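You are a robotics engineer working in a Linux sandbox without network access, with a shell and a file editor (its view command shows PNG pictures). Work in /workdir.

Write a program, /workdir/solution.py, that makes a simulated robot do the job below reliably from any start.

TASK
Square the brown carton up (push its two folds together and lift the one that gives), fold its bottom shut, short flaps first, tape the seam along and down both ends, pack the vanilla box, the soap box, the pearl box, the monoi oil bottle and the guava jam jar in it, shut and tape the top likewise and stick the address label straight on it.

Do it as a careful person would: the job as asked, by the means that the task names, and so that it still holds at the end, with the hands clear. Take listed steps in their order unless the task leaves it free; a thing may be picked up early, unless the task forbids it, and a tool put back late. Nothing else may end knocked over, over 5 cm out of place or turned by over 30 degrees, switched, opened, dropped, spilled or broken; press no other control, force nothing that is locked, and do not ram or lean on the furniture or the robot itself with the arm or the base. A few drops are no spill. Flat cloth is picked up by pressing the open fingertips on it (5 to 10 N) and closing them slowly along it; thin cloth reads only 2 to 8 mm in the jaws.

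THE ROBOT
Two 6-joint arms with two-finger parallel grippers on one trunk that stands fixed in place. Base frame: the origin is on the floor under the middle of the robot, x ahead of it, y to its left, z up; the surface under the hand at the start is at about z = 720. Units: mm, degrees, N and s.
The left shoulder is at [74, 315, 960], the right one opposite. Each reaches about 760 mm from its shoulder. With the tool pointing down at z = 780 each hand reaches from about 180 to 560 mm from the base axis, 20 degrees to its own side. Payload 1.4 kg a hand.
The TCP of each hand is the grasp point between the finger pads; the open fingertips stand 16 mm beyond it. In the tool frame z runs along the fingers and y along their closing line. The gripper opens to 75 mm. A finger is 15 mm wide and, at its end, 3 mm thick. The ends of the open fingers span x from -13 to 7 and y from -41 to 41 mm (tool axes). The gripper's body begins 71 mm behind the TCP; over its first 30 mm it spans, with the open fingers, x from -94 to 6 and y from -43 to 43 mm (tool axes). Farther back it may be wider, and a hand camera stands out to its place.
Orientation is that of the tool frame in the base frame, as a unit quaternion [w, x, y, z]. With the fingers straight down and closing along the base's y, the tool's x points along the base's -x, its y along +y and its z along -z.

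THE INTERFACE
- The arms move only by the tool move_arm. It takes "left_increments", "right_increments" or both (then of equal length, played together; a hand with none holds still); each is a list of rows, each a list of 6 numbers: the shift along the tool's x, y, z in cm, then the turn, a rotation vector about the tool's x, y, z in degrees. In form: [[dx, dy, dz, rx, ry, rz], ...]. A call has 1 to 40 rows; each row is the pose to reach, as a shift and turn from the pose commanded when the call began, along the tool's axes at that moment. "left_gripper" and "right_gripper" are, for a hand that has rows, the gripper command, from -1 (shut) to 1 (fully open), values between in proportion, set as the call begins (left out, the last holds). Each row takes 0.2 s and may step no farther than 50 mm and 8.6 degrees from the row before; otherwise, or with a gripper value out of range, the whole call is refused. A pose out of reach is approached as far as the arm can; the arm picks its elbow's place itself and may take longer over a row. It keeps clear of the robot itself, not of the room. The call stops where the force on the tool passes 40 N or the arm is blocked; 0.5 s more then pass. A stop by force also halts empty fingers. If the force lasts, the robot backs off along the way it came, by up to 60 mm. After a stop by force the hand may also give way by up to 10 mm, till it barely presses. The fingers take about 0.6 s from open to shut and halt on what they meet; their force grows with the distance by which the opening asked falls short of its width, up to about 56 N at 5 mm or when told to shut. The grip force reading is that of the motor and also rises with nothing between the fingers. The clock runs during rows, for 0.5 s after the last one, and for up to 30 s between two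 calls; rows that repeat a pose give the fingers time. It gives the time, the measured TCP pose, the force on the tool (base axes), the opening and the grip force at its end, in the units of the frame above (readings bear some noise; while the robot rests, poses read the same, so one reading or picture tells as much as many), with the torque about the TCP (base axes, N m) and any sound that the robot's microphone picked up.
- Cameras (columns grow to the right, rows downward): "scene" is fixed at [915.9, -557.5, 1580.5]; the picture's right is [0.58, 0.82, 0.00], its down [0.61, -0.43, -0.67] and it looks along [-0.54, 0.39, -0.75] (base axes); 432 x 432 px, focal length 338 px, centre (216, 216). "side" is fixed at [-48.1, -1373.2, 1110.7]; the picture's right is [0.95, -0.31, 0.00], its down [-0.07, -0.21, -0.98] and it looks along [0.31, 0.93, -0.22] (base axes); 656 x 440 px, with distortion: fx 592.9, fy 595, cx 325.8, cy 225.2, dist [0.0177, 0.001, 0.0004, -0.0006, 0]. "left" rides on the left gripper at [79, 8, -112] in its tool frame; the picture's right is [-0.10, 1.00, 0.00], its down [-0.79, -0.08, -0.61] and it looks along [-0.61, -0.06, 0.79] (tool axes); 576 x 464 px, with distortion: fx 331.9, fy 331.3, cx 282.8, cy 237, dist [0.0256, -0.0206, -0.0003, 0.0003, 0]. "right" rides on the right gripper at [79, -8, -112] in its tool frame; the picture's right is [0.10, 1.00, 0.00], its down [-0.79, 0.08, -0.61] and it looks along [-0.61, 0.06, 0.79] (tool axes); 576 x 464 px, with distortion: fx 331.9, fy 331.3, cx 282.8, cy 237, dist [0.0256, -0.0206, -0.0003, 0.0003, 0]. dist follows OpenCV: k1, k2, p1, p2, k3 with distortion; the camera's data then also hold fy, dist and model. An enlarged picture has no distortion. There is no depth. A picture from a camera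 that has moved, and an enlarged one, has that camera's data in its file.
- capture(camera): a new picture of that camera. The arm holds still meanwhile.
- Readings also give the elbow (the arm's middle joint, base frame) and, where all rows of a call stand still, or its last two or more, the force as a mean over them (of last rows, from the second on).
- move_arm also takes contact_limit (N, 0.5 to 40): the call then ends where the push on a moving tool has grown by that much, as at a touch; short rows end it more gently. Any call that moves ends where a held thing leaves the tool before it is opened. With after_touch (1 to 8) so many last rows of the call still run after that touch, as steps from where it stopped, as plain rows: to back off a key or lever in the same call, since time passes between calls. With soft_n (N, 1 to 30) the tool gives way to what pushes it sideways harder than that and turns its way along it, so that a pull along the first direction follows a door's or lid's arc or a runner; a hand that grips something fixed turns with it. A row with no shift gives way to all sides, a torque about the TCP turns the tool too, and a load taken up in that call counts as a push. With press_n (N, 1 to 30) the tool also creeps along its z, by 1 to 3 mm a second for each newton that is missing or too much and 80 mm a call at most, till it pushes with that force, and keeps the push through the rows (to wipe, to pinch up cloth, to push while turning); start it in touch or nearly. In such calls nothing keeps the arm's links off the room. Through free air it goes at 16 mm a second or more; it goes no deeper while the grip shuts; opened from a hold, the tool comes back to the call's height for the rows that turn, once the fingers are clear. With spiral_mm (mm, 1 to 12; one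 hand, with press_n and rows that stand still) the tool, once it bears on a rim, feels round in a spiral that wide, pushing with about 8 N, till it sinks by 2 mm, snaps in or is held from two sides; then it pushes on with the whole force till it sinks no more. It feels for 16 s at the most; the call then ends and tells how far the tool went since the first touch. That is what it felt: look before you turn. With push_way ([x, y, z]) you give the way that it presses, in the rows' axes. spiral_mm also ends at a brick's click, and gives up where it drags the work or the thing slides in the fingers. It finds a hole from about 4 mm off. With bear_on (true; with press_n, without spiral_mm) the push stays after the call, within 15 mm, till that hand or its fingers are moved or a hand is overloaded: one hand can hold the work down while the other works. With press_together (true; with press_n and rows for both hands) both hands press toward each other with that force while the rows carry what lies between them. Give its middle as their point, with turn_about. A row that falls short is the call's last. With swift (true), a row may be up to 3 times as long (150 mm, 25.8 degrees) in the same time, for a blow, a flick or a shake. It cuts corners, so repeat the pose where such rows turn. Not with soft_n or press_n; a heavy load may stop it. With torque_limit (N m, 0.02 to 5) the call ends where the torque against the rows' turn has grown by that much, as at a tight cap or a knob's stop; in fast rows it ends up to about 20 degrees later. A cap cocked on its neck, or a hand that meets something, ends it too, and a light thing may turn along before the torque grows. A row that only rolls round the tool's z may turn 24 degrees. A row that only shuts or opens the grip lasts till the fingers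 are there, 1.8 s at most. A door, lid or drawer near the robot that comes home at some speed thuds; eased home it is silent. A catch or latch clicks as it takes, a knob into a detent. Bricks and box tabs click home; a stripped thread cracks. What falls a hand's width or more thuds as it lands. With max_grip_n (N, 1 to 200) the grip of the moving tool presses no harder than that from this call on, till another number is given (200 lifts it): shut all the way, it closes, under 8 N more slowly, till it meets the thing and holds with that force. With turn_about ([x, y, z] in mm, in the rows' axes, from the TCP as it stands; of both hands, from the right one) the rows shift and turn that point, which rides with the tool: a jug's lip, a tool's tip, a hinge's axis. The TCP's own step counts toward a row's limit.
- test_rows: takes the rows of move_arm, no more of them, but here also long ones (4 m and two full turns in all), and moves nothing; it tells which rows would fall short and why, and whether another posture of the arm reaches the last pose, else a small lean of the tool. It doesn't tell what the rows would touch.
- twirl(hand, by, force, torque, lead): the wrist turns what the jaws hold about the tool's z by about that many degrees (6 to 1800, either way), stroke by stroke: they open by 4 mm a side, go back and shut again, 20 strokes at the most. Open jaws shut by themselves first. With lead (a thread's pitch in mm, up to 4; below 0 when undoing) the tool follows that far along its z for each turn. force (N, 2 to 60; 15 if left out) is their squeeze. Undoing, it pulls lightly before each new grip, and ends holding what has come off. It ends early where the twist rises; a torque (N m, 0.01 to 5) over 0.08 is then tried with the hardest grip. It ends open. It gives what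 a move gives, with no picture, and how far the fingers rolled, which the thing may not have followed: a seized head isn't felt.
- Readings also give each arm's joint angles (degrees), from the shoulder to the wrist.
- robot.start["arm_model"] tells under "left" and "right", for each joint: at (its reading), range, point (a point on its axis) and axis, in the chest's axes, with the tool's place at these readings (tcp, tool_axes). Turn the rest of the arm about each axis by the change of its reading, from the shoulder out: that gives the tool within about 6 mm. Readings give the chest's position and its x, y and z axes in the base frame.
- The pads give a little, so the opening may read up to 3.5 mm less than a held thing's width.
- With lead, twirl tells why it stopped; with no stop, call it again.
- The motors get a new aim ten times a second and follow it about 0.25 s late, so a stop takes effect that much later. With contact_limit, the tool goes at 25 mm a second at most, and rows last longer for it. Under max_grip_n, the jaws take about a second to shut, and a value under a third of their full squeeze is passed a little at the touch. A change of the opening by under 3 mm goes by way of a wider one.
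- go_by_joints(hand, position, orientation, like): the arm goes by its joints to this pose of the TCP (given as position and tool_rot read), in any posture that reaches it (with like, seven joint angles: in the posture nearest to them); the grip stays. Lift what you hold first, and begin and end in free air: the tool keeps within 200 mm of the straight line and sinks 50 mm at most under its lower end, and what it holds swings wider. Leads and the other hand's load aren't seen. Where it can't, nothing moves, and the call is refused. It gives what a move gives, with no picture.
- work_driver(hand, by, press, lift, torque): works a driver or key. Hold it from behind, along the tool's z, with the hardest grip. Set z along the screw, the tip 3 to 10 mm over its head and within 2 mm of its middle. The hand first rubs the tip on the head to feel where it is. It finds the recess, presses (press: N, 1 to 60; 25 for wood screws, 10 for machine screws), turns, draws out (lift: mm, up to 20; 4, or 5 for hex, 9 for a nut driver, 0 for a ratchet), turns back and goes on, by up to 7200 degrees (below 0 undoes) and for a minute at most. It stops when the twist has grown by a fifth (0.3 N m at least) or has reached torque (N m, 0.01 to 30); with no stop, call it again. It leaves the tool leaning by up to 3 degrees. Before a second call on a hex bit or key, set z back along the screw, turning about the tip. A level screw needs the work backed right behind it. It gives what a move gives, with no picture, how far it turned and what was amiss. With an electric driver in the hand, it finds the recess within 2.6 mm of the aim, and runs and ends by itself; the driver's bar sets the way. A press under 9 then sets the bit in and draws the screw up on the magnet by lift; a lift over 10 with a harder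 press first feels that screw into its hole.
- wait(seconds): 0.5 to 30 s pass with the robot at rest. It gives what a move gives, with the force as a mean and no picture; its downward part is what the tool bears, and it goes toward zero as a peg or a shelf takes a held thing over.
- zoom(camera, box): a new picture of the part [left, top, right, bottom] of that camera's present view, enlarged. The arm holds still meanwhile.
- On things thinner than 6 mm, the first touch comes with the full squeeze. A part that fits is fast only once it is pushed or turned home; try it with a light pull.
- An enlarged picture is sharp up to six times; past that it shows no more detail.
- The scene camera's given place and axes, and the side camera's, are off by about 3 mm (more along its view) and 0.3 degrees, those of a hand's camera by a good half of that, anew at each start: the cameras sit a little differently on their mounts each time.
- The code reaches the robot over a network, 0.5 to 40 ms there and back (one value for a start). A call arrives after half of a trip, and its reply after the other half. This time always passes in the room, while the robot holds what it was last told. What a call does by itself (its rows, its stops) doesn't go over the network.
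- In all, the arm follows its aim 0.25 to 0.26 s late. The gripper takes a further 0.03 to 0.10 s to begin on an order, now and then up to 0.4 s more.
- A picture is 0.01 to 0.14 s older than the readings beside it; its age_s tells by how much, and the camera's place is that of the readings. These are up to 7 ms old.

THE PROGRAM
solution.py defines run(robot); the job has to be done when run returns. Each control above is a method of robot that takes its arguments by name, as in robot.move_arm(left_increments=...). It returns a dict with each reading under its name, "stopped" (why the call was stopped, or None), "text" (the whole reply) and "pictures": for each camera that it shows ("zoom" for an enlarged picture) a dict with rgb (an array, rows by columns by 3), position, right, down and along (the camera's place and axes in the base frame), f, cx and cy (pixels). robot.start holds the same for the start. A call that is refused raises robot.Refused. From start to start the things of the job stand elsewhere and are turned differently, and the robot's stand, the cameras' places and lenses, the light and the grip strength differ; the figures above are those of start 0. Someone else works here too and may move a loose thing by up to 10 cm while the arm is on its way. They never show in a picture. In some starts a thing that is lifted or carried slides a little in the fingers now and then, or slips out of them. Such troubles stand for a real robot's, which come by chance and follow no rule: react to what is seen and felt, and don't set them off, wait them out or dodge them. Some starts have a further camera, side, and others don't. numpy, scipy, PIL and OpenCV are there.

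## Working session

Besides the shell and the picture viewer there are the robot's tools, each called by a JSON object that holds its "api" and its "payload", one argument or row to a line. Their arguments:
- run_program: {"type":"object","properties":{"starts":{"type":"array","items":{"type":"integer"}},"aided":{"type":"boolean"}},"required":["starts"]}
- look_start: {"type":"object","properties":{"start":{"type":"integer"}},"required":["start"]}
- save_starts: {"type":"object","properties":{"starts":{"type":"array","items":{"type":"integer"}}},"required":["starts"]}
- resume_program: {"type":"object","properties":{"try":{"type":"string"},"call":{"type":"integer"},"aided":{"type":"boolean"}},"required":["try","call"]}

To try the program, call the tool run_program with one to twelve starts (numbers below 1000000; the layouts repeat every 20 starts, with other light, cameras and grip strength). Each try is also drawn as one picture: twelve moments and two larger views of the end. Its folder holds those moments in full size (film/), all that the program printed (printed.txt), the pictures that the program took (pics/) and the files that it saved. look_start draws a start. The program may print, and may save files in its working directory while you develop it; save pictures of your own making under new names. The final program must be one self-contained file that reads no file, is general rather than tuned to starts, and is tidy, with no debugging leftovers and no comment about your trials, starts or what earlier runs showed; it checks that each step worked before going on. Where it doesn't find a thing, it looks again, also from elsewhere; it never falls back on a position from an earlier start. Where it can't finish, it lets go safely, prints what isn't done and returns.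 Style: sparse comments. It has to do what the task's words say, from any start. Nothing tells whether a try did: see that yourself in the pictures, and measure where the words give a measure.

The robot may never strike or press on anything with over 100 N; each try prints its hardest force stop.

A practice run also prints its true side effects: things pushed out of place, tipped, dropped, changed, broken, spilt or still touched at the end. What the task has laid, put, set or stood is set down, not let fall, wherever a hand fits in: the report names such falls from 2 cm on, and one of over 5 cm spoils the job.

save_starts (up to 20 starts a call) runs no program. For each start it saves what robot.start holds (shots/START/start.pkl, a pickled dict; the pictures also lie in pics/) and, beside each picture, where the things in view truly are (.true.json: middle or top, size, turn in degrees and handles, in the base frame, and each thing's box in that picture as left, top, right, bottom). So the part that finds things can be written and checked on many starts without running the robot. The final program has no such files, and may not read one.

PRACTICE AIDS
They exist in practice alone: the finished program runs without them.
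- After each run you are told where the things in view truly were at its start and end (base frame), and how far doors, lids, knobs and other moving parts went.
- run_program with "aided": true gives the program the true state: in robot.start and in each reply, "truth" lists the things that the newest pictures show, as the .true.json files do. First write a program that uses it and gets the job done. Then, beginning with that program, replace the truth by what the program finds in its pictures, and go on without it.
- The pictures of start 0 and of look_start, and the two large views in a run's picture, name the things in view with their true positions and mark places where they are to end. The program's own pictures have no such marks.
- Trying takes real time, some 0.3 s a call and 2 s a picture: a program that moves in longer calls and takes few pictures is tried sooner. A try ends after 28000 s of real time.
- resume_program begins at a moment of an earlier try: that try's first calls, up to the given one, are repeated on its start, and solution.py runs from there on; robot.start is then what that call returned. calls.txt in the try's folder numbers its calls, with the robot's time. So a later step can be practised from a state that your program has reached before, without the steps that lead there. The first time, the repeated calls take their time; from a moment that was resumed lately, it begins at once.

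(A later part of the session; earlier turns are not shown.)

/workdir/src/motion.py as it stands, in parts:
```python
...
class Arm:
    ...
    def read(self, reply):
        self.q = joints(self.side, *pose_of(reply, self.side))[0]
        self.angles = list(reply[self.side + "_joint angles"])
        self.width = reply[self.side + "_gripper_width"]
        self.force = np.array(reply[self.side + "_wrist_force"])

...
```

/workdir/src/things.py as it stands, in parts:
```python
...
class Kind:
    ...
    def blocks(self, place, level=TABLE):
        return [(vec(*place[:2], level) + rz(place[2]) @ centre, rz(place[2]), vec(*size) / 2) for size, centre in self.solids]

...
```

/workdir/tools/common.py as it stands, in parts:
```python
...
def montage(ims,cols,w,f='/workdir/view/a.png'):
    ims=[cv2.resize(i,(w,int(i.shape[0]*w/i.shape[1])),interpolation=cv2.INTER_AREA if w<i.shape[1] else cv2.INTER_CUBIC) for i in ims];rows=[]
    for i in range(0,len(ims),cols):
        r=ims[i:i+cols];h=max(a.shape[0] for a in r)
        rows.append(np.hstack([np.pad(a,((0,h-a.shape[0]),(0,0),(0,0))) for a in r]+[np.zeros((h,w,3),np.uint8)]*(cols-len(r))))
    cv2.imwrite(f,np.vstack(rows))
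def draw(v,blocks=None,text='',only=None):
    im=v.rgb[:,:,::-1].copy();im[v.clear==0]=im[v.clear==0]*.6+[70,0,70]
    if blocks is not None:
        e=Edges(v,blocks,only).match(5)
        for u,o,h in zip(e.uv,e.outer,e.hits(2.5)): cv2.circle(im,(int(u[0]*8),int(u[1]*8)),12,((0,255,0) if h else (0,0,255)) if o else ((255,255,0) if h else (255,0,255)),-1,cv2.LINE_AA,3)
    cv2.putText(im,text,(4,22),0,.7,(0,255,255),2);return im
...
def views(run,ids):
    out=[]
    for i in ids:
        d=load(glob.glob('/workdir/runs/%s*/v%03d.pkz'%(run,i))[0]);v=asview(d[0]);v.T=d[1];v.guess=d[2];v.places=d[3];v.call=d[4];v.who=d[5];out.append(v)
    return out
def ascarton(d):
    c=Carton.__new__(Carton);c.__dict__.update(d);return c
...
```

```bash
cd /workdir; ls -lt runs | head -14; df -h /workdir /tmp | cat; du -sh runs; free -g | cat; for d in $(ls -d runs/061* 2>/dev/null | head -2); do ls $d; tail -3 $d/log.txt; done
```

```text
total 372
drwxr-xr-x 4 agent agent 4096 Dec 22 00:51 061_start0
drwxr-xr-x 4 agent agent 4096 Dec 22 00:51 061_start4
drwxr-xr-x 4 agent agent 4096 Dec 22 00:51 061_start13
drwxr-xr-x 4 agent agent 4096 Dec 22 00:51 061_start7
drwxr-xr-x 4 agent agent 4096 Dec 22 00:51 061_start3
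drwxr-xr-x 4 agent agent 4096 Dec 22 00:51 061_start15
drwxr-xr-x 4 agent agent 4096 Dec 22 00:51 061_start9
drwxr-xr-x 4 agent agent 4096 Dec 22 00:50 061_start11
drwxr-xr-x 4 agent agent 4096 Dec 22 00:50 061_start5
drwxr-xr-x 4 agent agent 4096 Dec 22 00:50 061_start1
drwxr-xr-x 4 agent agent 4096 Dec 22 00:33 060_start8
drwxr-xr-x 4 agent agent 4096 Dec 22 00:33 060_start6
drwxr-xr-x 4 agent agent 4096 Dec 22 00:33 060_start7
Filesystem      Size  Used Avail Use% Mounted on
/dev/vda        252G  3.2G   79G   4% /
/dev/vda        252G  3.2G   79G   4% /
1.6G	runs
               total        used        free      shared  buff/cache   available
Mem:               3           0           3           0           0           3
Swap:              0           0           0
ck01.pkz
ck02.pkz
ck03.pkz
log.txt
pics
printed.txt
solution.py
v001.pkz
v002.pkz
v003.pkz
v004.pkz
v005.pkz
v006.pkz
v007.pkz
v008.pkz
v009.pkz
v010.pkz
v011.pkz
v012.pkz
v013.pkz
v014.pkz
v015.pkz
v016.pkz
v017.pkz
v018.pkz
v019.pkz
v020.pkz
v021.pkz
v022.pkz
v023.pkz
v024.pkz
v025.pkz
v026.pkz
v027.pkz
v028.pkz
v029.pkz
v030.pkz
v031.pkz
v032.pkz
v033.pkz
v034.pkz
  choose plan/plan_flaps ['0', '0', '0'] 24
m102 t189 arrive/travel l e-1,0,-1 F1,1,-1 
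m103 t191 arrive/travel r e0,-1,0 F-2,0,-2 
ck01.pkz
ck02.pkz
ck03.pkz
log.txt
pics
printed.txt
solution.py
v001.pkz
v002.pkz
v003.pkz
v004.pkz
v005.pkz
v006.pkz
v007.pkz
v008.pkz
v009.pkz
v010.pkz
v011.pkz
v012.pkz
v013.pkz
v014.pkz
v015.pkz
v016.pkz
v017.pkz
v018.pkz
v019.pkz
v020.pkz
v021.pkz
v022.pkz
v023.pkz
v024.pkz
v025.pkz
v026.pkz
v027.pkz
v028.pkz
v029.pkz
v030.pkz
v031.pkz
v032.pkz
v033.pkz
v034.pkz
v035.pkz
v036.pkz
v037.pkz
v038.pkz
v039.pkz
m128 t244 fold_short/press l e0,1,-2 F2,-2,0 lbf=110 rbf=108
m129 t245 fold_short/press l e-7,8,-13 F2,-1,2 r e-2,-1,-4 F0,0,3 lbf=120 rbf=103 rw=88
m130 t247 fold_short/press r e1,2,4 F-2,0,1 rbf=149
```

```bash
cd /workdir; for d in runs/061*; do echo $d $(head -1 $d/log.txt) $(stat -c %y $d/log.txt | cut -c12-19) $(tail -1 $d/log.txt | cut -c1-70) "|" $(cat $d/printed.txt | head -c 200); done; dmesg 2>/dev/null | tail -5; ps aux --sort=-rss | head -5 | cut -c1-160; uptime
```

```text
runs/061_start0 00:46:46 00:51:17 m103 t191 arrive/travel r e0,-1,0 F-2,0,-2 |
runs/061_start1 00:44:47 00:51:22 m130 t247 fold_short/press r e1,2,4 F-2,0,1 rbf=149 |
runs/061_start11 00:45:55 00:51:12 m116 t212 fold_short/press l e0,3,1 F1,-2,2 lbf=150 |
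runs/061_start13 00:44:43 00:51:21 m129 t254 arrive/travel r e0,-1,1 F1,2,1 |
runs/061_start15 00:45:56 00:51:23 m109 t216 come_to_flaps/settle r e-1,0,0 F0,0,-1 |
runs/061_start3 00:45:56 00:51:24 m113 t197 come_to_flaps/settle r e0,1,1 F-2,0,-1 |
runs/061_start4 00:44:48 00:51:17 m125 t238 fold_short l e-3,0,-1 F0,-1,0 r e3,-1,3 F-4,1,-2 lbf=96 rbf= |
runs/061_start5 00:44:47 00:51:24 m125 t249 fold_short/press l e-2,1,-4 F0,0,1 lbf=113 rbf=111 |
runs/061_start7 00:46:48 00:51:21 choose approach/plan ['419', '0', '0'] 22 |
runs/061_start9 00:45:50 00:51:23 m115 t208 fold_short/press l e2,4,-1 F-1,0,4 r e-1,-2,-1 F1,2,4 lbf=99 |
USER       PID %CPU %MEM    VSZ   RSS TTY      STAT START   TIME COMMAND
root         1  0.4  0.3  69824 14168 ?        S<Ll Dec21   2:12 /process_api --firecracker-init --addr 0.0.0.0:2024 --max-ws-buffer-size 32768 --block-local-co
agent      552  0.0  0.1   6200  5212 ?        Ss   Dec21   0:02 bash /dev/fd/3
agent    10277  0.0  0.1   7112  4212 ?        R    00:51   0:00 ps aux --sort=-rss
 00:51:43 up  8:02,  0 users,  load average: 1.02, 1.62, 1.25
```

{"api": "run_program", "payload": {
  "starts": [20,21,23,24,25,27,29,31],
  "aided": true
}}

```text
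start 20: the program ran to its end; ended at 519 s after 292 calls; force stops 0; side effects: none; picture: runs/062_start20/film.png
truly, at the start (base frame, mm): brown carton middle [405.0, 35.0, 722.0], turned -90.0 degrees; vanilla box middle [488.0, -574.0, 733.0], turned 179.0 degrees; brown carton inside top [355.0, 35.0, 808.0], turned -90.0 degrees; soap box middle [349.0, 301.0, 734.0], turned -39.0 degrees; pearl box middle [313.0, 402.0, 737.0], turned 36.0 degrees; monoi oil bottle middle [242.0, 315.0, 759.0], turned 64.0 degrees; guava jam jar middle [444.0, 419.0, 753.0], turned -56.0 degrees; address label middle [565.0, 295.0, 795.0], turned -90.0 degrees; brown carton back bottom flap middle [306.0, -135.0, 732.0], turned to 0.0 degrees (shut 90.0, open 0.0); brown carton front bottom flap middle [306.0, 35.0, 722.0], turned to 0.0 degrees (shut 90.0, open 0.0); brown carton left bottom flap middle [310.0, 70.0, 729.0], turned to 0.0 degrees (shut 90.0, open 0.0); brown carton back wall middle [405.0, -135.0, 732.0], turned to 178.0 degrees (shut 90.0, open 0.0); brown carton left wall middle [405.0, 70.0, 729.0], turned to 2.0 degrees (shut 90.0, open 0.0); brown carton back top flap middle [504.0, -135.0, 732.0], turned to 0.0 degrees (shut 90.0, open 0.0); brown carton front top flap middle [504.0, 35.0, 722.0], turned to 0.0 degrees (shut 90.0, open 0.0); brown carton left top flap middle [500.0, 70.0, 729.0], turned to 0.0 degrees (shut 90.0, open 0.0)
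truly, at the end (base frame, mm): brown carton middle [427.0, -15.0, 861.0], turned -176.0 degrees; vanilla box middle [488.0, -574.0, 733.0], turned 179.0 degrees; brown carton inside top [432.0, -101.0, 911.0], turned -176.0 degrees; soap box middle [349.0, 301.0, 734.0], turned -39.0 degrees; pearl box middle [313.0, 402.0, 737.0], turned 36.0 degrees; monoi oil bottle middle [242.0, 315.0, 759.0], turned 64.0 degrees; guava jam jar middle [444.0, 419.0, 753.0], turned -56.0 degrees; address label middle [565.0, 295.0, 795.0], turned -90.0 degrees; brown carton right bottom flap middle [350.0, -108.0, 911.0], turned to 92.8 degrees (shut 90.0, open 0.0); brown carton back bottom flap middle [428.0, -145.0, 917.0], turned to 90.3 degrees (shut 90.0, open 0.0); brown carton front bottom flap middle [429.0, -58.0, 917.0], turned to 90.3 degrees (shut 90.0, open 0.0); brown carton right wall middle [307.0, -109.0, 861.0], turned to 87.7 degrees (shut 90.0, open 0.0); blue tape gun middle [421.0, -373.0, 749.0], turned 10.0 degrees; brown carton left bottom flap middle [507.0, -95.0, 913.0], turned to 90.6 degrees (shut 90.0, open 0.0); brown carton back wall middle [431.0, -188.0, 861.0], turned to 92.3 degrees (shut 90.0, open 0.0); brown carton left wall middle [551.0, -94.0, 861.0], turned to 87.7 degrees (shut 90.0, open 0.0)
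truly, parts that move: brown carton back bottom flap turns from 90 (shut) to 0 (open) degrees: 0 at the start, 0 to 90.3 on the way, 90.3 at the end; brown carton front bottom flap turns from 90 (shut) to 0 (open) degrees: 0 at the start, -2.6 to 90.3 on the way, 90.3 at the end; brown carton left bottom flap turns from 90 (shut) to 0 (open) degrees: 0 at the start, 0 to 148.8 on the way, 90.6 at the end; brown carton back wall turns from 90 (shut) to 0 (open) degrees: 178 at the start, 45 to 178 on the way, 92.3 at the end; brown carton left wall turns from 90 (shut) to 0 (open) degrees: 2 at the start, 2 to 135 on the way, 87.7 at the end; brown carton back top flap turns from 90 (shut) to 0 (open) degrees: 0 at the start, -0.4 to 2.2 on the way, 0.3 at the end; brown carton front top flap turns from 90 (shut) to 0 (open) degrees: 0 at the start, -0.1 to 4.4 on the way, 2 at the end; brown carton left top flap turns from 90 (shut) to 0 (open) degrees: 0 at the start, 0 to 0 on the way, -0 at the end
al
    self.tape(self.shut_long())
              ~~~~~~~~~~~~~~^^
  File "solution.py", line 1966, in shut_long
    raise Trouble("the long flaps do not shut")
sol.Trouble: the long flaps do not shut

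start 21: the program ran to its end; ended at 424 s after 236 calls; force stops 0; side effects: none; picture: runs/062_start21/film.png
truly, at the start (base frame, mm): brown carton middle [355.0, -15.0, 722.0], turned -90.0 degrees; vanilla box middle [448.0, -581.0, 733.0], turned 2.0 degrees; brown carton inside top [305.0, -15.0, 808.0], turned -90.0 degrees; soap box middle [385.0, 188.0, 734.0], turned 98.0 degrees; pearl box middle [334.0, 296.0, 737.0], turned 106.0 degrees; monoi oil bottle middle [276.0, 212.0, 759.0], turned -108.0 degrees; guava jam jar middle [409.0, 378.0, 753.0], turned -61.0 degrees; address label middle [515.0, 245.0, 795.0], turned -90.0 degrees; brown carton left bottom flap middle [260.0, 20.0, 729.0], turned to 0.0 degrees (shut 90.0, open 0.0); brown carton front bottom flap middle [256.0, -15.0, 722.0], turned to 0.0 degrees (shut 90.0, open 0.0); brown carton left wall middle [355.0, 20.0, 729.0], turned to 2.0 degrees (shut 90.0, open 0.0); brown carton back bottom flap middle [256.0, -185.0, 732.0], turned to 0.0 degrees (shut 90.0, open 0.0); brown carton back wall middle [355.0, -185.0, 732.0], turned to 178.0 degrees (shut 90.0, open 0.0); brown carton right bottom flap middle [260.0, -220.0, 725.0], turned to -0.0 degrees (shut 90.0, open 0.0); brown carton right wall middle [355.0, -220.0, 725.0], turned to 2.0 degrees (shut 90.0, open 0.0); brown carton left top flap middle [450.0, 20.0, 729.0], turned to 0.0 degrees (shut 90.0, open 0.0)
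truly, at the end (base frame, mm): brown carton middle [411.0, -15.0, 861.0], turned -177.0 degrees; vanilla box middle [448.0, -581.0, 733.0], turned 2.0 degrees; brown carton inside top [415.0, -102.0, 911.0], turned -177.0 degrees; soap box middle [385.0, 188.0, 734.0], turned 98.0 degrees; pearl box middle [334.0, 296.0, 737.0], turned 106.0 degrees; monoi oil bottle middle [276.0, 212.0, 759.0], turned -108.0 degrees; guava jam jar middle [409.0, 378.0, 753.0], turned -61.0 degrees; address label middle [515.0, 245.0, 795.0], turned -90.0 degrees; brown carton right bottom flap middle [334.0, -108.0, 913.0], turned to 90.8 degrees (shut 90.0, open 0.0); brown carton back bottom flap middle [412.0, -154.0, 943.0], turned to 53.4 degrees (shut 90.0, open 0.0); brown carton front bottom flap middle [412.0, -50.0, 943.0], turned to 53.4 degrees (shut 90.0, open 0.0); brown carton right wall middle [290.0, -109.0, 861.0], turned to 87.7 degrees (shut 90.0, open 0.0); blue tape gun middle [374.0, -421.0, 749.0], turned 10.0 degrees; brown carton left bottom flap middle [491.0, -96.0, 913.0], turned to 90.6 degrees (shut 90.0, open 0.0); brown carton back wall middle [414.0, -189.0, 861.0], turned to 92.3 degrees (shut 90.0, open 0.0); brown carton right top flap middle [290.0, -108.0, 767.0], turned to 0.0 degrees (shut 90.0, open 0.0)
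truly, parts that move: brown carton left bottom flap turns from 90 (shut) to 0 (open) degrees: 0 at the start, 0 to 149.3 on the way, 90.6 at the end; brown carton front bottom flap turns from 90 (shut) to 0 (open) degrees: 0 at the start, -2.6 to 90.3 on the way, 53.4 at the end; brown carton left wall turns from 90 (shut) to 0 (open) degrees: 2 at the start, 2 to 95.3 on the way, 87.7 at the end; brown carton back bottom flap turns from 90 (shut) to 0 (open) degrees: 0 at the start, 0 to 90.3 on the way, 53.4 at the end; brown carton back wall turns from 90 (shut) to 0 (open) degrees: 178 at the start, 45 to 178 on the way, 92.3 at the end; brown carton right bottom flap turns from 90 (shut) to 0 (open) degrees: -0 at the start, -0 to 149.5 on the way, 90.8 at the end; brown carton right wall turns from 90 (shut) to 0 (open) degrees: 2 at the start, 2 to 135 on the way, 87.7 at the end; brown carton left top flap turns from 90 (shut) to 0 (open) degrees: 0 at the start, 0 to 0 on the way, -0 at the end
al
    self.tape(self.shut_long())
              ~~~~~~~~~~~~~~^^
  File "solution.py", line 1966, in shut_long
    raise Trouble("the long flaps do not shut")
sol.Trouble: the long flaps do not shut

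start 23: the program ran to its end; ended at 456 s after 259 calls; force stops 0; side effects: none; picture: runs/062_start23/film.png
truly, at the start (base frame, mm): brown carton middle [491.0, 6.0, 722.0], turned -87.0 degrees; vanilla box middle [696.0, -559.0, 733.0], turned -4.0 degrees; brown carton inside top [442.0, 4.0, 808.0], turned -87.0 degrees; soap box middle [597.0, 310.0, 734.0], turned 3.0 degrees; pearl box middle [504.0, 431.0, 737.0], turned -10.0 degrees; monoi oil bottle middle [561.0, 198.0, 759.0], turned -173.0 degrees; guava jam jar middle [427.0, 403.0, 753.0], turned -156.0 degrees; address label middle [700.0, 337.0, 795.0], turned -106.0 degrees; brown carton back bottom flap middle [400.0, -168.0, 732.0], turned to 0.0 degrees (shut 90.0, open 0.0); brown carton front bottom flap middle [393.0, 2.0, 722.0], turned to 0.0 degrees (shut 90.0, open 0.0); brown carton left bottom flap middle [395.0, 37.0, 729.0], turned to 0.0 degrees (shut 90.0, open 0.0); brown carton left wall middle [490.0, 41.0, 729.0], turned to 2.0 degrees (shut 90.0, open 0.0); brown carton back wall middle [499.0, -163.0, 732.0], turned to 178.0 degrees (shut 90.0, open 0.0); brown carton left top flap middle [585.0, 46.0, 729.0], turned to 0.0 degrees (shut 90.0, open 0.0); brown carton front top flap middle [590.0, 11.0, 722.0], turned to 0.0 degrees (shut 90.0, open 0.0); label feeder middle [725.0, 330.0, 757.0], turned -106.0 degrees
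truly, at the end (base frame, mm): brown carton middle [465.0, -21.0, 861.0], turned 178.0 degrees; vanilla box middle [696.0, -559.0, 733.0], turned -4.0 degrees; brown carton inside top [462.0, -108.0, 911.0], turned 178.0 degrees; soap box middle [597.0, 310.0, 734.0], turned 3.0 degrees; pearl box middle [504.0, 431.0, 737.0], turned -10.0 degrees; monoi oil bottle middle [561.0, 198.0, 759.0], turned -173.0 degrees; guava jam jar middle [427.0, 403.0, 753.0], turned -156.0 degrees; address label middle [700.0, 337.0, 795.0], turned -106.0 degrees; brown carton right bottom flap middle [380.0, -107.0, 914.0], turned to 89.1 degrees (shut 90.0, open 0.0); brown carton back bottom flap middle [454.0, -160.0, 943.0], turned to 53.4 degrees (shut 90.0, open 0.0); brown carton front bottom flap middle [464.0, -56.0, 943.0], turned to 53.4 degrees (shut 90.0, open 0.0); brown carton right wall middle [337.0, -104.0, 861.0], turned to 87.7 degrees (shut 90.0, open 0.0); blue tape gun middle [589.0, -355.0, 749.0], turned 19.0 degrees; brown carton left bottom flap middle [538.0, -109.0, 913.0], turned to 90.9 degrees (shut 90.0, open 0.0); brown carton back wall middle [453.0, -194.0, 861.0], turned to 92.3 degrees (shut 90.0, open 0.0); brown carton right top flap middle [337.0, -104.0, 767.0], turned to 0.1 degrees (shut 90.0, open 0.0)
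truly, parts that move: brown carton back bottom flap turns from 90 (shut) to 0 (open) degrees: 0 at the start, -2.6 to 90.3 on the way, 53.4 at the end; brown carton front bottom flap turns from 90 (shut) to 0 (open) degrees: 0 at the start, -3.5 to 90.3 on the way, 53.4 at the end; brown carton left bottom flap turns from 90 (shut) to 0 (open) degrees: 0 at the start, 0 to 149.6 on the way, 90.9 at the end; brown carton left wall turns from 90 (shut) to 0 (open) degrees: 2 at the start, 2 to 135 on the way, 87.7 at the end; brown carton back wall turns from 90 (shut) to 0 (open) degrees: 178 at the start, 45 to 178 on the way, 92.3 at the end; brown carton left top flap turns from 90 (shut) to 0 (open) degrees: 0 at the start, 0 to 0 on the way, -0 at the end; brown carton front top flap turns from 90 (shut) to 0 (open) degrees: 0 at the start, -0.1 to 3.8 on the way, 2.2 at the end; brown carton back top flap turns from 90 (shut) to 0 (open) degrees: 0 at the start, 0 to 2.6 on the way, 0.8 at the end
al
    self.tape(self.shut_long())
              ~~~~~~~~~~~~~~^^
  File "solution.py", line 1966, in shut_long
    raise Trouble("the long flaps do not shut")
sol.Trouble: the long flaps do not shut

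start 24: the program ran to its end; ended at 419 s after 233 calls; force stops 0; side effects: none; picture: runs/062_start24/film.png
truly, at the start (base frame, mm): brown carton middle [505.0, -15.0, 722.0], turned -90.0 degrees; vanilla box middle [598.0, -626.0, 733.0], turned 85.0 degrees; brown carton inside top [455.0, -15.0, 808.0], turned -90.0 degrees; soap box middle [423.0, 372.0, 734.0], turned -88.0 degrees; pearl box middle [570.0, 337.0, 737.0], turned -66.0 degrees; monoi oil bottle middle [371.0, 208.0, 759.0], turned 152.0 degrees; guava jam jar middle [494.0, 256.0, 753.0], turned -117.0 degrees; address label middle [665.0, 245.0, 795.0], turned -90.0 degrees; brown carton back bottom flap middle [406.0, -185.0, 732.0], turned to 0.0 degrees (shut 90.0, open 0.0); brown carton front bottom flap middle [406.0, -15.0, 722.0], turned to 0.0 degrees (shut 90.0, open 0.0); brown carton right bottom flap middle [410.0, -220.0, 725.0], turned to -0.0 degrees (shut 90.0, open 0.0); brown carton left bottom flap middle [410.0, 20.0, 729.0], turned to 0.0 degrees (shut 90.0, open 0.0); brown carton back wall middle [505.0, -185.0, 732.0], turned to 178.0 degrees (shut 90.0, open 0.0); brown carton right wall middle [505.0, -220.0, 725.0], turned to 2.0 degrees (shut 90.0, open 0.0); brown carton left wall middle [505.0, 20.0, 729.0], turned to 2.0 degrees (shut 90.0, open 0.0); brown carton back top flap middle [604.0, -185.0, 732.0], turned to 0.0 degrees (shut 90.0, open 0.0)
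truly, at the end (base frame, mm): brown carton middle [428.0, -43.0, 861.0], turned 178.0 degrees; vanilla box middle [598.0, -626.0, 733.0], turned 85.0 degrees; brown carton inside top [425.0, -129.0, 911.0], turned 178.0 degrees; soap box middle [423.0, 372.0, 734.0], turned -88.0 degrees; pearl box middle [570.0, 337.0, 737.0], turned -66.0 degrees; monoi oil bottle middle [371.0, 208.0, 759.0], turned 152.0 degrees; guava jam jar middle [494.0, 256.0, 753.0], turned -117.0 degrees; address label middle [665.0, 245.0, 795.0], turned -90.0 degrees; brown carton right bottom flap middle [343.0, -128.0, 913.0], turned to 90.7 degrees (shut 90.0, open 0.0); brown carton back bottom flap middle [417.0, -181.0, 943.0], turned to 53.4 degrees (shut 90.0, open 0.0); brown carton front bottom flap middle [427.0, -77.0, 943.0], turned to 53.4 degrees (shut 90.0, open 0.0); brown carton right wall middle [300.0, -125.0, 861.0], turned to 87.7 degrees (shut 90.0, open 0.0); blue tape gun middle [524.0, -421.0, 749.0], turned 10.0 degrees; brown carton left bottom flap middle [501.0, -131.0, 913.0], turned to 90.3 degrees (shut 90.0, open 0.0); brown carton back wall middle [416.0, -216.0, 861.0], turned to 92.3 degrees (shut 90.0, open 0.0); brown carton right top flap middle [300.0, -125.0, 767.0], turned to 0.0 degrees (shut 90.0, open 0.0)
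truly, parts that move: brown carton back bottom flap turns from 90 (shut) to 0 (open) degrees: 0 at the start, -1.3 to 90.3 on the way, 53.4 at the end; brown carton front bottom flap turns from 90 (shut) to 0 (open) degrees: 0 at the start, -2.7 to 90.3 on the way, 53.4 at the end; brown carton right bottom flap turns from 90 (shut) to 0 (open) degrees: -0 at the start, -0 to 149.2 on the way, 90.7 at the end; brown carton left bottom flap turns from 90 (shut) to 0 (open) degrees: 0 at the start, 0 to 148.6 on the way, 90.3 at the end; brown carton back wall turns from 90 (shut) to 0 (open) degrees: 178 at the start, 45 to 178 on the way, 92.3 at the end; brown carton right wall turns from 90 (shut) to 0 (open) degrees: 2 at the start, 2 to 135 on the way, 87.7 at the end; brown carton left wall turns from 90 (shut) to 0 (open) degrees: 2 at the start, 2 to 93.5 on the way, 87.7 at the end; brown carton back top flap turns from 90 (shut) to 0 (open) degrees: 0 at the start, 0 to 2.9 on the way, 2.8 at the end
al
    self.tape(self.shut_long())
              ~~~~~~~~~~~~~~^^
  File "solution.py", line 1966, in shut_long
    raise Trouble("the long flaps do not shut")
sol.Trouble: the long flaps do not shut

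start 25: the program ran to its end; ended at 424 s after 231 calls; force stops 0; side effects: none; picture: runs/062_start25/film.png
truly, at the start (base frame, mm): brown carton middle [425.0, 64.0, 722.0], turned -89.0 degrees; vanilla box middle [309.0, -573.0, 733.0], turned 1.0 degrees; brown carton inside top [375.0, 64.0, 808.0], turned -89.0 degrees; soap box middle [406.0, 448.0, 734.0], turned -144.0 degrees; pearl box middle [390.0, 292.0, 737.0], turned 131.0 degrees; monoi oil bottle middle [308.0, 315.0, 759.0], turned -168.0 degrees; guava jam jar middle [274.0, 398.0, 753.0], turned -116.0 degrees; address label middle [532.0, 364.0, 795.0], turned -91.0 degrees; blue tape gun middle [435.0, -401.0, 749.0], turned 17.0 degrees; brown carton right bottom flap middle [332.0, -142.0, 725.0], turned to -0.0 degrees (shut 90.0, open 0.0); brown carton back bottom flap middle [328.0, -107.0, 732.0], turned to 0.0 degrees (shut 90.0, open 0.0); brown carton right wall middle [427.0, -141.0, 725.0], turned to 2.0 degrees (shut 90.0, open 0.0); brown carton back wall middle [427.0, -106.0, 732.0], turned to 178.0 degrees (shut 90.0, open 0.0); brown carton back top flap middle [526.0, -105.0, 732.0], turned to 0.0 degrees (shut 90.0, open 0.0)
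truly, at the end (base frame, mm): brown carton middle [423.0, -18.0, 861.0], turned -175.0 degrees; vanilla box middle [309.0, -573.0, 733.0], turned 1.0 degrees; brown carton inside top [431.0, -105.0, 911.0], turned -175.0 degrees; soap box middle [406.0, 448.0, 734.0], turned -144.0 degrees; pearl box middle [390.0, 292.0, 737.0], turned 131.0 degrees; monoi oil bottle middle [308.0, 315.0, 759.0], turned -168.0 degrees; guava jam jar middle [274.0, 398.0, 753.0], turned -116.0 degrees; address label middle [532.0, 364.0, 795.0], turned -91.0 degrees; brown carton right bottom flap middle [349.0, -113.0, 912.0], turned to 92.2 degrees (shut 90.0, open 0.0); brown carton back bottom flap middle [429.0, -157.0, 943.0], turned to 53.4 degrees (shut 90.0, open 0.0); brown carton front bottom flap middle [426.0, -53.0, 943.0], turned to 53.4 degrees (shut 90.0, open 0.0); brown carton right wall middle [306.0, -115.0, 861.0], turned to 87.7 degrees (shut 90.0, open 0.0); blue tape gun middle [435.0, -401.0, 749.0], turned 17.0 degrees; brown carton left bottom flap middle [506.0, -96.0, 913.0], turned to 90.4 degrees (shut 90.0, open 0.0); brown carton back wall middle [432.0, -192.0, 861.0], turned to 92.3 degrees (shut 90.0, open 0.0); brown carton right top flap middle [306.0, -115.0, 767.0], turned to 0.0 degrees (shut 90.0, open 0.0)
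truly, parts that move: brown carton right bottom flap turns from 90 (shut) to 0 (open) degrees: -0 at the start, -0 to 151.7 on the way, 92.2 at the end; brown carton back bottom flap turns from 90 (shut) to 0 (open) degrees: 0 at the start, 0 to 90.3 on the way, 53.4 at the end; brown carton right wall turns from 90 (shut) to 0 (open) degrees: 2 at the start, 2 to 135 on the way, 87.7 at the end; brown carton back wall turns from 90 (shut) to 0 (open) degrees: 178 at the start, 45 to 178 on the way, 92.3 at the end; brown carton back top flap turns from 90 (shut) to 0 (open) degrees: 0 at the start, 0 to 1 on the way, 1 at the end; brown carton left bottom flap turns from 90 (shut) to 0 (open) degrees: 0 at the start, 0 to 148.5 on the way, 90.4 at the end; brown carton front bottom flap turns from 90 (shut) to 0 (open) degrees: 0 at the start, -2.9 to 90.3 on the way, 53.4 at the end; brown carton left wall turns from 90 (shut) to 0 (open) degrees: 2 at the start, 2 to 95.5 on the way, 87.8 at the end
al
    self.tape(self.shut_long())
              ~~~~~~~~~~~~~~^^
  File "solution.py", line 1966, in shut_long
    raise Trouble("the long flaps do not shut")
sol.Trouble: the long flaps do not shut

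start 27: the program ran to its end; ended at 446 s after 258 calls; force stops 0; side effects: none; picture: runs/062_start27/film.png
truly, at the start (base frame, mm): vanilla box middle [598.0, -545.0, 733.0], turned -101.0 degrees; brown carton inside top [458.0, 107.0, 808.0], turned -86.0 degrees; soap box middle [526.0, 409.0, 734.0], turned 165.0 degrees; pearl box middle [530.0, 291.0, 737.0], turned 79.0 degrees; monoi oil bottle middle [405.0, 310.0, 759.0], turned 10.0 degrees; guava jam jar middle [408.0, 381.0, 753.0], turned -163.0 degrees; address label middle [666.0, 331.0, 795.0], turned -107.0 degrees; brown carton back bottom flap middle [420.0, -66.0, 732.0], turned to 0.0 degrees (shut 90.0, open 0.0); brown carton right bottom flap middle [426.0, -101.0, 725.0], turned to -0.0 degrees (shut 90.0, open 0.0); brown carton front bottom flap middle [409.0, 104.0, 722.0], turned to 0.0 degrees (shut 90.0, open 0.0); brown carton left bottom flap middle [411.0, 139.0, 729.0], turned to 0.0 degrees (shut 90.0, open 0.0); brown carton back wall middle [519.0, -60.0, 732.0], turned to 178.0 degrees (shut 90.0, open 0.0); brown carton right wall middle [521.0, -95.0, 725.0], turned to 2.0 degrees (shut 90.0, open 0.0); brown carton left wall middle [506.0, 145.0, 729.0], turned to 2.0 degrees (shut 90.0, open 0.0); brown carton back top flap middle [617.0, -53.0, 732.0], turned to 0.0 degrees (shut 90.0, open 0.0); brown carton right top flap middle [616.0, -89.0, 725.0], turned to -0.0 degrees (shut 90.0, open 0.0)
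truly, at the end (base frame, mm): brown carton middle [423.0, -14.0, 861.0], turned 179.0 degrees; vanilla box middle [598.0, -545.0, 733.0], turned -101.0 degrees; brown carton inside top [422.0, -101.0, 911.0], turned 179.0 degrees; soap box middle [526.0, 409.0, 734.0], turned 165.0 degrees; pearl box middle [530.0, 291.0, 737.0], turned 79.0 degrees; monoi oil bottle middle [405.0, 310.0, 759.0], turned 10.0 degrees; guava jam jar middle [408.0, 381.0, 753.0], turned -163.0 degrees; address label middle [666.0, 331.0, 795.0], turned -107.0 degrees; brown carton right bottom flap middle [340.0, -101.0, 914.0], turned to 89.1 degrees (shut 90.0, open 0.0); brown carton back bottom flap middle [414.0, -153.0, 943.0], turned to 53.4 degrees (shut 90.0, open 0.0); brown carton front bottom flap middle [423.0, -48.0, 943.0], turned to 53.4 degrees (shut 90.0, open 0.0); brown carton right wall middle [297.0, -98.0, 861.0], turned to 87.7 degrees (shut 90.0, open 0.0); blue tape gun middle [543.0, -372.0, 749.0], turned 3.0 degrees; brown carton left bottom flap middle [497.0, -100.0, 914.0], turned to 88.9 degrees (shut 90.0, open 0.0); brown carton back wall middle [414.0, -187.0, 861.0], turned to 92.3 degrees (shut 90.0, open 0.0); brown carton back top flap middle [414.0, -187.0, 763.0], turned to 0.7 degrees (shut 90.0, open 0.0)
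truly, parts that move: brown carton back bottom flap turns from 90 (shut) to 0 (open) degrees: 0 at the start, 0 to 90.3 on the way, 53.4 at the end; brown carton right bottom flap turns from 90 (shut) to 0 (open) degrees: -0 at the start, -0 to 146.5 on the way, 89.1 at the end; brown carton front bottom flap turns from 90 (shut) to 0 (open) degrees: 0 at the start, -2.7 to 90.3 on the way, 53.4 at the end; brown carton left bottom flap turns from 90 (shut) to 0 (open) degrees: 0 at the start, 0 to 145.8 on the way, 88.9 at the end; brown carton back wall turns from 90 (shut) to 0 (open) degrees: 178 at the start, 45 to 178 on the way, 92.3 at the end; brown carton right wall turns from 90 (shut) to 0 (open) degrees: 2 at the start, 2 to 135 on the way, 87.7 at the end; brown carton left wall turns from 90 (shut) to 0 (open) degrees: 2 at the start, 2 to 94.9 on the way, 87.7 at the end; brown carton back top flap turns from 90 (shut) to 0 (open) degrees: 0 at the start, 0 to 1.5 on the way, 0.7 at the end
al
    self.tape(self.shut_long())
              ~~~~~~~~~~~~~~^^
  File "solution.py", line 1966, in shut_long
    raise Trouble("the long flaps do not shut")
sol.Trouble: the long flaps do not shut

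start 29: the program ran to its end; ended at 575 s after 318 calls; force stops 0; side effects: none; picture: runs/062_start29/film.png
truly, at the start (base frame, mm): brown carton middle [396.0, 164.0, 722.0], turned -67.0 degrees; vanilla box middle [377.0, -466.0, 733.0], turned -153.0 degrees; brown carton inside top [350.0, 145.0, 808.0], turned -67.0 degrees; soap box middle [425.0, 373.0, 734.0], turned 24.0 degrees; pearl box middle [290.0, 401.0, 737.0], turned 171.0 degrees; monoi oil bottle middle [286.0, 559.0, 759.0], turned -2.0 degrees; guava jam jar middle [440.0, 555.0, 753.0], turned 145.0 degrees; address label middle [549.0, 437.0, 795.0], turned -90.0 degrees; brown carton back bottom flap middle [370.0, -31.0, 732.0], turned to 0.0 degrees (shut 90.0, open 0.0); brown carton front bottom flap middle [305.0, 126.0, 722.0], turned to 0.0 degrees (shut 90.0, open 0.0); brown carton right bottom flap middle [387.0, -62.0, 725.0], turned to -0.0 degrees (shut 90.0, open 0.0); brown carton left bottom flap middle [295.0, 160.0, 729.0], turned to 0.0 degrees (shut 90.0, open 0.0); brown carton back wall middle [461.0, 7.0, 732.0], turned to 178.0 degrees (shut 90.0, open 0.0); brown carton right wall middle [475.0, -26.0, 725.0], turned to 2.0 degrees (shut 90.0, open 0.0); brown carton left wall middle [382.0, 196.0, 729.0], turned to 2.0 degrees (shut 90.0, open 0.0); brown carton left top flap middle [470.0, 233.0, 729.0], turned to 0.0 degrees (shut 90.0, open 0.0)
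truly, at the end (base frame, mm): brown carton middle [392.0, 12.0, 861.0], turned -174.0 degrees; vanilla box middle [377.0, -466.0, 733.0], turned -153.0 degrees; brown carton inside top [401.0, -74.0, 911.0], turned -174.0 degrees; soap box middle [425.0, 373.0, 734.0], turned 24.0 degrees; pearl box middle [290.0, 401.0, 737.0], turned 171.0 degrees; monoi oil bottle middle [286.0, 559.0, 759.0], turned -2.0 degrees; guava jam jar middle [440.0, 555.0, 753.0], turned 145.0 degrees; address label middle [549.0, 437.0, 795.0], turned -90.0 degrees; brown carton right bottom flap middle [319.0, -84.0, 913.0], turned to 90.0 degrees (shut 90.0, open 0.0); brown carton back bottom flap middle [399.0, -119.0, 917.0], turned to 90.3 degrees (shut 90.0, open 0.0); brown carton front bottom flap middle [397.0, -31.0, 917.0], turned to 90.2 degrees (shut 90.0, open 0.0); brown carton right wall middle [276.0, -87.0, 861.0], turned to 87.7 degrees (shut 90.0, open 0.0); brown carton left bottom flap middle [476.0, -66.0, 913.0], turned to 91.0 degrees (shut 90.0, open 0.0); brown carton back wall middle [403.0, -161.0, 861.0], turned to 92.3 degrees (shut 90.0, open 0.0); brown carton right top flap middle [276.0, -86.0, 767.0], turned to 0.0 degrees (shut 90.0, open 0.0); brown carton left wall middle [519.0, -63.0, 861.0], turned to 87.7 degrees (shut 90.0, open 0.0)
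truly, parts that move: brown carton back bottom flap turns from 90 (shut) to 0 (open) degrees: 0 at the start, 0 to 90.3 on the way, 90.3 at the end; brown carton front bottom flap turns from 90 (shut) to 0 (open) degrees: 0 at the start, -2.7 to 90.3 on the way, 90.2 at the end; brown carton right bottom flap turns from 90 (shut) to 0 (open) degrees: -0 at the start, -0 to 144.2 on the way, 90 at the end; brown carton left bottom flap turns from 90 (shut) to 0 (open) degrees: 0 at the start, 0 to 149.9 on the way, 91 at the end; brown carton back wall turns from 90 (shut) to 0 (open) degrees: 178 at the start, 45 to 178 on the way, 92.3 at the end; brown carton right wall turns from 90 (shut) to 0 (open) degrees: 2 at the start, 2 to 135 on the way, 87.7 at the end; brown carton left wall turns from 90 (shut) to 0 (open) degrees: 2 at the start, 2 to 93.5 on the way, 87.7 at the end; brown carton left top flap turns from 90 (shut) to 0 (open) degrees: 0 at the start, 0 to 0 on the way, -0 at the end
al
    self.tape(self.shut_long())
              ~~~~~~~~~~~~~~^^
  File "solution.py", line 1966, in shut_long
    raise Trouble("the long flaps do not shut")
sol.Trouble: the long flaps do not shut

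start 31: the program ran to its end; ended at 413 s after 233 calls; force stops 0; side effects: none; picture: runs/062_start31/film.png
truly, at the start (base frame, mm): brown carton middle [377.0, 29.0, 722.0], turned -94.0 degrees; vanilla box middle [484.0, -526.0, 733.0], turned -48.0 degrees; brown carton inside top [328.0, 33.0, 808.0], turned -94.0 degrees; soap box middle [467.0, 229.0, 734.0], turned -14.0 degrees; pearl box middle [507.0, 386.0, 737.0], turned -12.0 degrees; monoi oil bottle middle [431.0, 461.0, 759.0], turned 40.0 degrees; guava jam jar middle [286.0, 310.0, 753.0], turned 147.0 degrees; address label middle [602.0, 300.0, 795.0], turned -75.0 degrees; brown carton back bottom flap middle [266.0, -133.0, 732.0], turned to 0.0 degrees (shut 90.0, open 0.0); brown carton front bottom flap middle [279.0, 36.0, 722.0], turned to 0.0 degrees (shut 90.0, open 0.0); brown carton left bottom flap middle [285.0, 71.0, 729.0], turned to 0.0 degrees (shut 90.0, open 0.0); brown carton back wall middle [365.0, -140.0, 732.0], turned to 178.0 degrees (shut 90.0, open 0.0); brown carton left wall middle [380.0, 64.0, 729.0], turned to 2.0 degrees (shut 90.0, open 0.0); brown carton back top flap middle [463.0, -148.0, 732.0], turned to 0.0 degrees (shut 90.0, open 0.0); brown carton front top flap middle [476.0, 22.0, 722.0], turned to 0.0 degrees (shut 90.0, open 0.0); brown carton left top flap middle [475.0, 57.0, 729.0], turned to 0.0 degrees (shut 90.0, open 0.0)
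truly, at the end (base frame, mm): brown carton middle [401.0, -13.0, 861.0], turned -176.0 degrees; vanilla box middle [484.0, -526.0, 733.0], turned -48.0 degrees; brown carton inside top [407.0, -99.0, 911.0], turned -176.0 degrees; soap box middle [467.0, 229.0, 734.0], turned -14.0 degrees; pearl box middle [507.0, 386.0, 737.0], turned -12.0 degrees; monoi oil bottle middle [431.0, 461.0, 759.0], turned 40.0 degrees; guava jam jar middle [286.0, 310.0, 753.0], turned 147.0 degrees; address label middle [602.0, 300.0, 795.0], turned -75.0 degrees; brown carton right bottom flap middle [325.0, -107.0, 912.0], turned to 91.4 degrees (shut 90.0, open 0.0); brown carton back bottom flap middle [404.0, -152.0, 943.0], turned to 53.4 degrees (shut 90.0, open 0.0); brown carton front bottom flap middle [403.0, -47.0, 943.0], turned to 53.4 degrees (shut 90.0, open 0.0); blue tape gun middle [515.0, -370.0, 749.0], turned 6.0 degrees; brown carton left bottom flap middle [482.0, -92.0, 913.0], turned to 90.4 degrees (shut 90.0, open 0.0); brown carton back wall middle [407.0, -186.0, 861.0], turned to 92.3 degrees (shut 90.0, open 0.0); brown carton back top flap middle [407.0, -185.0, 763.0], turned to 0.9 degrees (shut 90.0, open 0.0); brown carton right top flap middle [282.0, -108.0, 767.0], turned to 0.0 degrees (shut 90.0, open 0.0)
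truly, parts that move: brown carton back bottom flap turns from 90 (shut) to 0 (open) degrees: 0 at the start, 0 to 90.3 on the way, 53.4 at the end; brown carton front bottom flap turns from 90 (shut) to 0 (open) degrees: 0 at the start, -2.7 to 90.3 on the way, 53.4 at the end; brown carton left bottom flap turns from 90 (shut) to 0 (open) degrees: 0 at the start, 0 to 148.8 on the way, 90.4 at the end; brown carton back wall turns from 90 (shut) to 0 (open) degrees: 178 at the start, 45 to 178 on the way, 92.3 at the end; brown carton left wall turns from 90 (shut) to 0 (open) degrees: 2 at the start, 2 to 135 on the way, 87.7 at the end; brown carton back top flap turns from 90 (shut) to 0 (open) degrees: 0 at the start, 0 to 1.8 on the way, 0.9 at the end; brown carton front top flap turns from 90 (shut) to 0 (open) degrees: 0 at the start, 0 to 4.8 on the way, 1.7 at the end; brown carton left top flap turns from 90 (shut) to 0 (open) degrees: 0 at the start, 0 to 1.3 on the way, 1.1 at the end
al
    self.tape(self.shut_long())
              ~~~~~~~~~~~~~~^^
  File "solution.py", line 1966, in shut_long
    raise Trouble("the long flaps do not shut")
sol.Trouble: the long flaps do not shut
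```

```bash
cd /workdir; grep -A34 '== 5 seal' runs/062_start21/log.txt | cut -c1-150; grep -h SAW runs/062_start{20,29}/log.txt | tail -24 | cut -c1-130
```

```text
== 5 seal
  choose plan/plan_flaps ['0', '0', '0'] 108
  choose plan/plan_flaps ['0', '0', '0'] 85
m148 t289 arrive/travel r e0,0,3 F2,-2,2 
m149 t292 arrive/travel l e-5,0,-3 F-3,2,-2 
  SAW v48 92 legs [ 413.  -108.3    4.8] w92 -1,93,1,92 -1,0,-2,-3 off 1 
m153 t294 crease_long/come_to_flaps l e-3,2,-1 F0,0,1 r e-1,-1,0 F2,-1,1 
m154 t295 come_to_flaps/settle l e1,-2,1 F0,0,0 r e-1,0,-1 F0,0,0 
m155 t296 come_to_flaps/settle l e-1,-1,-1 F1,-2,1 
m156 t297 crease_long/come_to_flaps l e1,1,1 F-3,2,-1 r e0,-2,-1 F2,0,0 
m157 t298 crease_long/fold_long l e2,-8,4 F-2,6,0 r e-2,6,0 F2,-5,0 brow=408,-19,865,-175,91 bbf=5 fbf=14
m158 t299 crease_long/fold_long l e2,-4,4 F-2,7,0 r e-2,6,0 F2,-5,0 
m159 t300 crease_long/fold_long l e3,-2,0 F-2,7,2 r e-2,6,0 F0,-5,-1 brow=411,-21,861,-176,90 fbf=26
m160 t301 crease_long/fold_long l e2,-2,0 F-3,8,2 r e-2,5,0 F0,-4,-1 fbf=38
m161 t302 crease_long/fold_long l e2,-4,1 F0,3,4 r e-2,5,0 F0,-3,1 fbf=53
m162 t303 crease_long/fold_long l e3,-4,1 F0,1,5 r e-1,5,0 F1,-2,0 fbf=70
m163 t304 crease_long/fold_long l e3,-5,-4 F2,-2,6 r e-1,4,-1 F0,0,0 brow=411,-16,861,-176,90 bbf=2 fbf=90 ftf=4
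m164 t306 shut_long/crease_long l e2,-2,-7 F1,-1,12 L92 r e1,0,-3 F2,-1,1 
m165 t307 crease_long/fold_long l e0,-3,-7 F-1,3,14 L93 r e-3,8,1 F2,-6,1 bbf=14
m166 t308 crease_long/fold_long l e1,-3,-7 F-1,3,15 L93 r e-2,6,1 F2,-5,3 bbf=22
m167 t309 crease_long/fold_long l e1,-3,-7 F-2,3,14 L93 r e-2,5,1 F2,-4,4 bbf=32
m168 t309 crease_long/fold_long l e1,-1,-7 F-1,2,13 L94 r e-2,4,3 F0,-5,4 bbf=42
m169 t311 crease_long/fold_long l e1,-1,-7 F0,1,14 L96 r e-2,7,1 F0,-2,5 bbf=58
m170 t312 crease_long/fold_long l e1,-1,-7 F0,2,13 L97 r e-1,7,-2 F1,-1,4 bbf=75
m171 t313 crease_long/fold_long l e1,-2,-7 F0,0,12 L98 r e-1,8,-2 F0,1,5 bbf=90
m173 t336 shut_long/crease_long l e2,-1,-3 F2,-3,1 r e3,4,1 F-3,0,-2 bbf=53 fbf=53
m174 t339 shut_long/travel r e2,2,1 F2,-2,1 
  choose plan_straddle/plan_beside ['0', '55', '-76'] 27
m175 t341 arrive/travel l e0,2,1 F0,5,-2 
  SAW v50 95/95 legs [ 411.7 -101.9    3.4] w93 53,89,54,87 -6,0,-2,-2 off 3 
m178 t345 seal/shut_long l e-2,0,-4 F0,-3,1 
m179 t346 shut_long/settle l e1,0,-1 F0,-3,0 
m180 t347 seal/shut_long l e2,-2,4 F0,-2,0 
m181 t348 seal/shut_long l e-2,1,-1 F0,0,4 bbf=65 fbf=62
m182 t349 seal/shut_long l e-3,6,-7 F0,0,9 bbf=85 fbf=80
  SAW v36 89/87 legs [377.6  -6.7  90.2] w91 -4,0,2,0 0,3,1,-1 off 100 
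  SAW v39 90 legs [377.3  -4.7  89.9] w91 -2,2,-1,0 0,2,1,-2 off 2 
  SAW v42 94/94 legs [378.2  -8.7  90. ] w92 -1,91,-1,88 0,2,0,-1 off 4 
  SAW v44 95 legs [378.3  -8.5  90.1] w92 -1,90,-1,88 0,2,-1,-1 off 0 
  SAW v46 89 legs [411.5 -77.8   6. ] w93 0,90,-2,85 2,6,-2,2 off 3 
  SAW v49 81 legs [411.2 -76.9   5.8] w93 -1,90,0,85 1,10,0,3 off 1 
  SAW v51 88/86 legs [411.2 -76.9   4.6] w92 54,89,52,88 7,12,0,3 off 7 
  SAW v53 79/77 legs [410.5 -75.9   4.9] w92 79,91,93,99 7,15,0,3 off 1 
  SAW v55 87/87 legs [410.5 -75.4   4.5] w92 54,89,52,92 7,16,0,3 off 1 
  SAW v57 85/86 legs [410.5 -75.8   4.7] w92 54,88,51,92 7,18,0,3 off 0 
  SAW v59 85/87 legs [409.5 -76.4   5.6] w93 89,86,94,100 8,20,0,3 off 2 
  SAW v67 89/89 legs [395.3 -74.2   5.4] w92 72,86,87,100 6,21,0,2 off 5 
  SAW v69 80/85 legs [395.2 -74.1   5.4] w92 86,86,87,100 6,22,0,2 off 0 
  SAW v71 81/84 legs [394.9 -74.6   5.9] w92 74,92,97,104 6,22,0,2 off 1 
  SAW v73 64/64/84 legs [395.4 -74.8   5.4] w92 70,84,87,99 6,23,0,2 off 1 
  SAW v75 83/87 legs [395.3 -75.3   5.5] w92 86,85,87,99 7,23,0,3 off 1 
  SAW v77 89/84 legs [394.1 -76.    6.5] w93 71,86,92,104 7,22,0,4 off 2 
  SAW v79 72/63/82 legs [395.4 -74.7   5.4] w92 71,85,87,101 7,23,0,2 off 2 
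  SAW v81 78/83 legs [395.3 -75.    5.5] w92 85,91,86,101 7,23,0,2 off 0 
  SAW v83 88/84 legs [394.3 -76.2   6.4] w93 71,93,91,105 8,22,0,3 off 2 
  SAW v85 62/61/82 legs [395.7 -75.5   5.3] w92 70,84,87,101 7,24,0,2 off 2 
  SAW v87 80/85 legs [395.4 -75.9   5.6] w92 85,86,86,101 7,23,0,3 off 1 
  SAW v89 86/84 legs [394.2 -76.4   6.4] w93 72,87,93,104 8,22,0,4 off 2 
  SAW v91 63/72/76 legs [395.6 -75.6   5.4] w92 70,95,75,101 8,23,0,2 off 2 
```

```bash
cd /workdir; grep -A50 '== 5 seal' runs/062_start21/log.txt | tail -16| cut -c1-150; for s in 20 23 24 25 27 31; do echo $s $(grep -A100 '== 5 seal' runs/062_start$s/log.txt | grep -A1 'shut_long l.*F.*,1[0-9]' | grep SAW | awk '{print $3,$(NF-3)}' | head -4); done; python3 - <<'E'
exec(open('tools/common.py').read())
V=views('062_start21',(51,52))+views('062_start29',(52,53))+views('062_start25',(51,52))
ims=[]
for v in V:
    c=ascarton(v.guess);print(v.id,v.who,c.flaps[0]);ims.append(draw(v,c.blocks()))
montage(ims,3,600)
E
```

```text
m183 t351 seal/shut_long l e-1,1,-4 F0,0,11 bbf=90 fbf=90
  SAW v52 56/48/60 legs [ 411.7 -101.9    3.4] w93 90,90,90,90 -6,0,-2,-2 off inf 
m186 t357 seal/shut_long l e5,0,8 F0,3,-1 bbf=53 fbf=53
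  SAW v54 90/91 legs [ 411.  -101.9    3.3] w93 53,103,54,71 -7,0,-2,-1 off 1 
m189 t361 shut_long/travel r e1,2,0 F0,0,2 
  choose plan_straddle/plan_beside ['0', '55', '-76'] 27
m190 t362 arrive/travel l e3,2,5 F0,2,0 
  SAW v56 90/97 legs [ 410.7 -103.     3.2] w93 53,105,54,86 -8,0,-2,-1 off 1 
m193 t366 seal/shut_long l e4,2,-3 F0,-2,0 
m194 t367 shut_long/settle l e-2,-2,-1 F0,-1,0 
m195 t368 shut_long/settle l e-1,2,3 F-1,5,-1 
m196 t369 seal/shut_long l e-1,1,4 F0,-1,1 
m197 t370 seal/shut_long l e-4,2,-3 F0,0,4 bbf=67 fbf=63
m198 t371 seal/shut_long l e-7,7,-8 F1,-1,8 bbf=86 fbf=82
m199 t372 seal/shut_long l e-5,3,-3 F-1,0,13 bbf=90 fbf=90
  SAW v58 60/53/58 legs [ 410.7 -103.     3.2] w93 90,90,90,90 -8,0,-2,-1 off inf 
20 84/80 89,112,92,100
23 63/64/63 86,80,34,91 62/64/64 85,90,36,91 60/63/57 90,90,90,90 75/75 52,87,53,87
24 52/40/56 90,90,90,90 63/60/69 -12,72,91,105 60/58/58 90,90,90,90 67/67/62 1,71,90,88
25 57/57/57 90,90,90,90 59/59/57 90,90,90,90 54/58/55 90,90,90,90 58/54/60 90,90,90,90
27 65/65/70 33,90,42,89 76/71 40,90,13,88 78/67 89,90,12,87 77/72 38,89,8,88
31 83/77 93,88,78,85 83/83 93,89,80,100 85/75 94,88,79,91 83/82 93,87,78,90
51 shut_long/see_carton [90. 90. 90. 90.]
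52 shut_long/see_carton [90. 90. 90. 90.]
52 shut_long/see_carton [90. 90. 90. 90.]
53 shut_long/see_carton [90. 90. 90. 90.]
51 shut_long/see_carton [50. 90. 50. 90.]
52 shut_long/see_carton [50. 90. 50. 90.]
```

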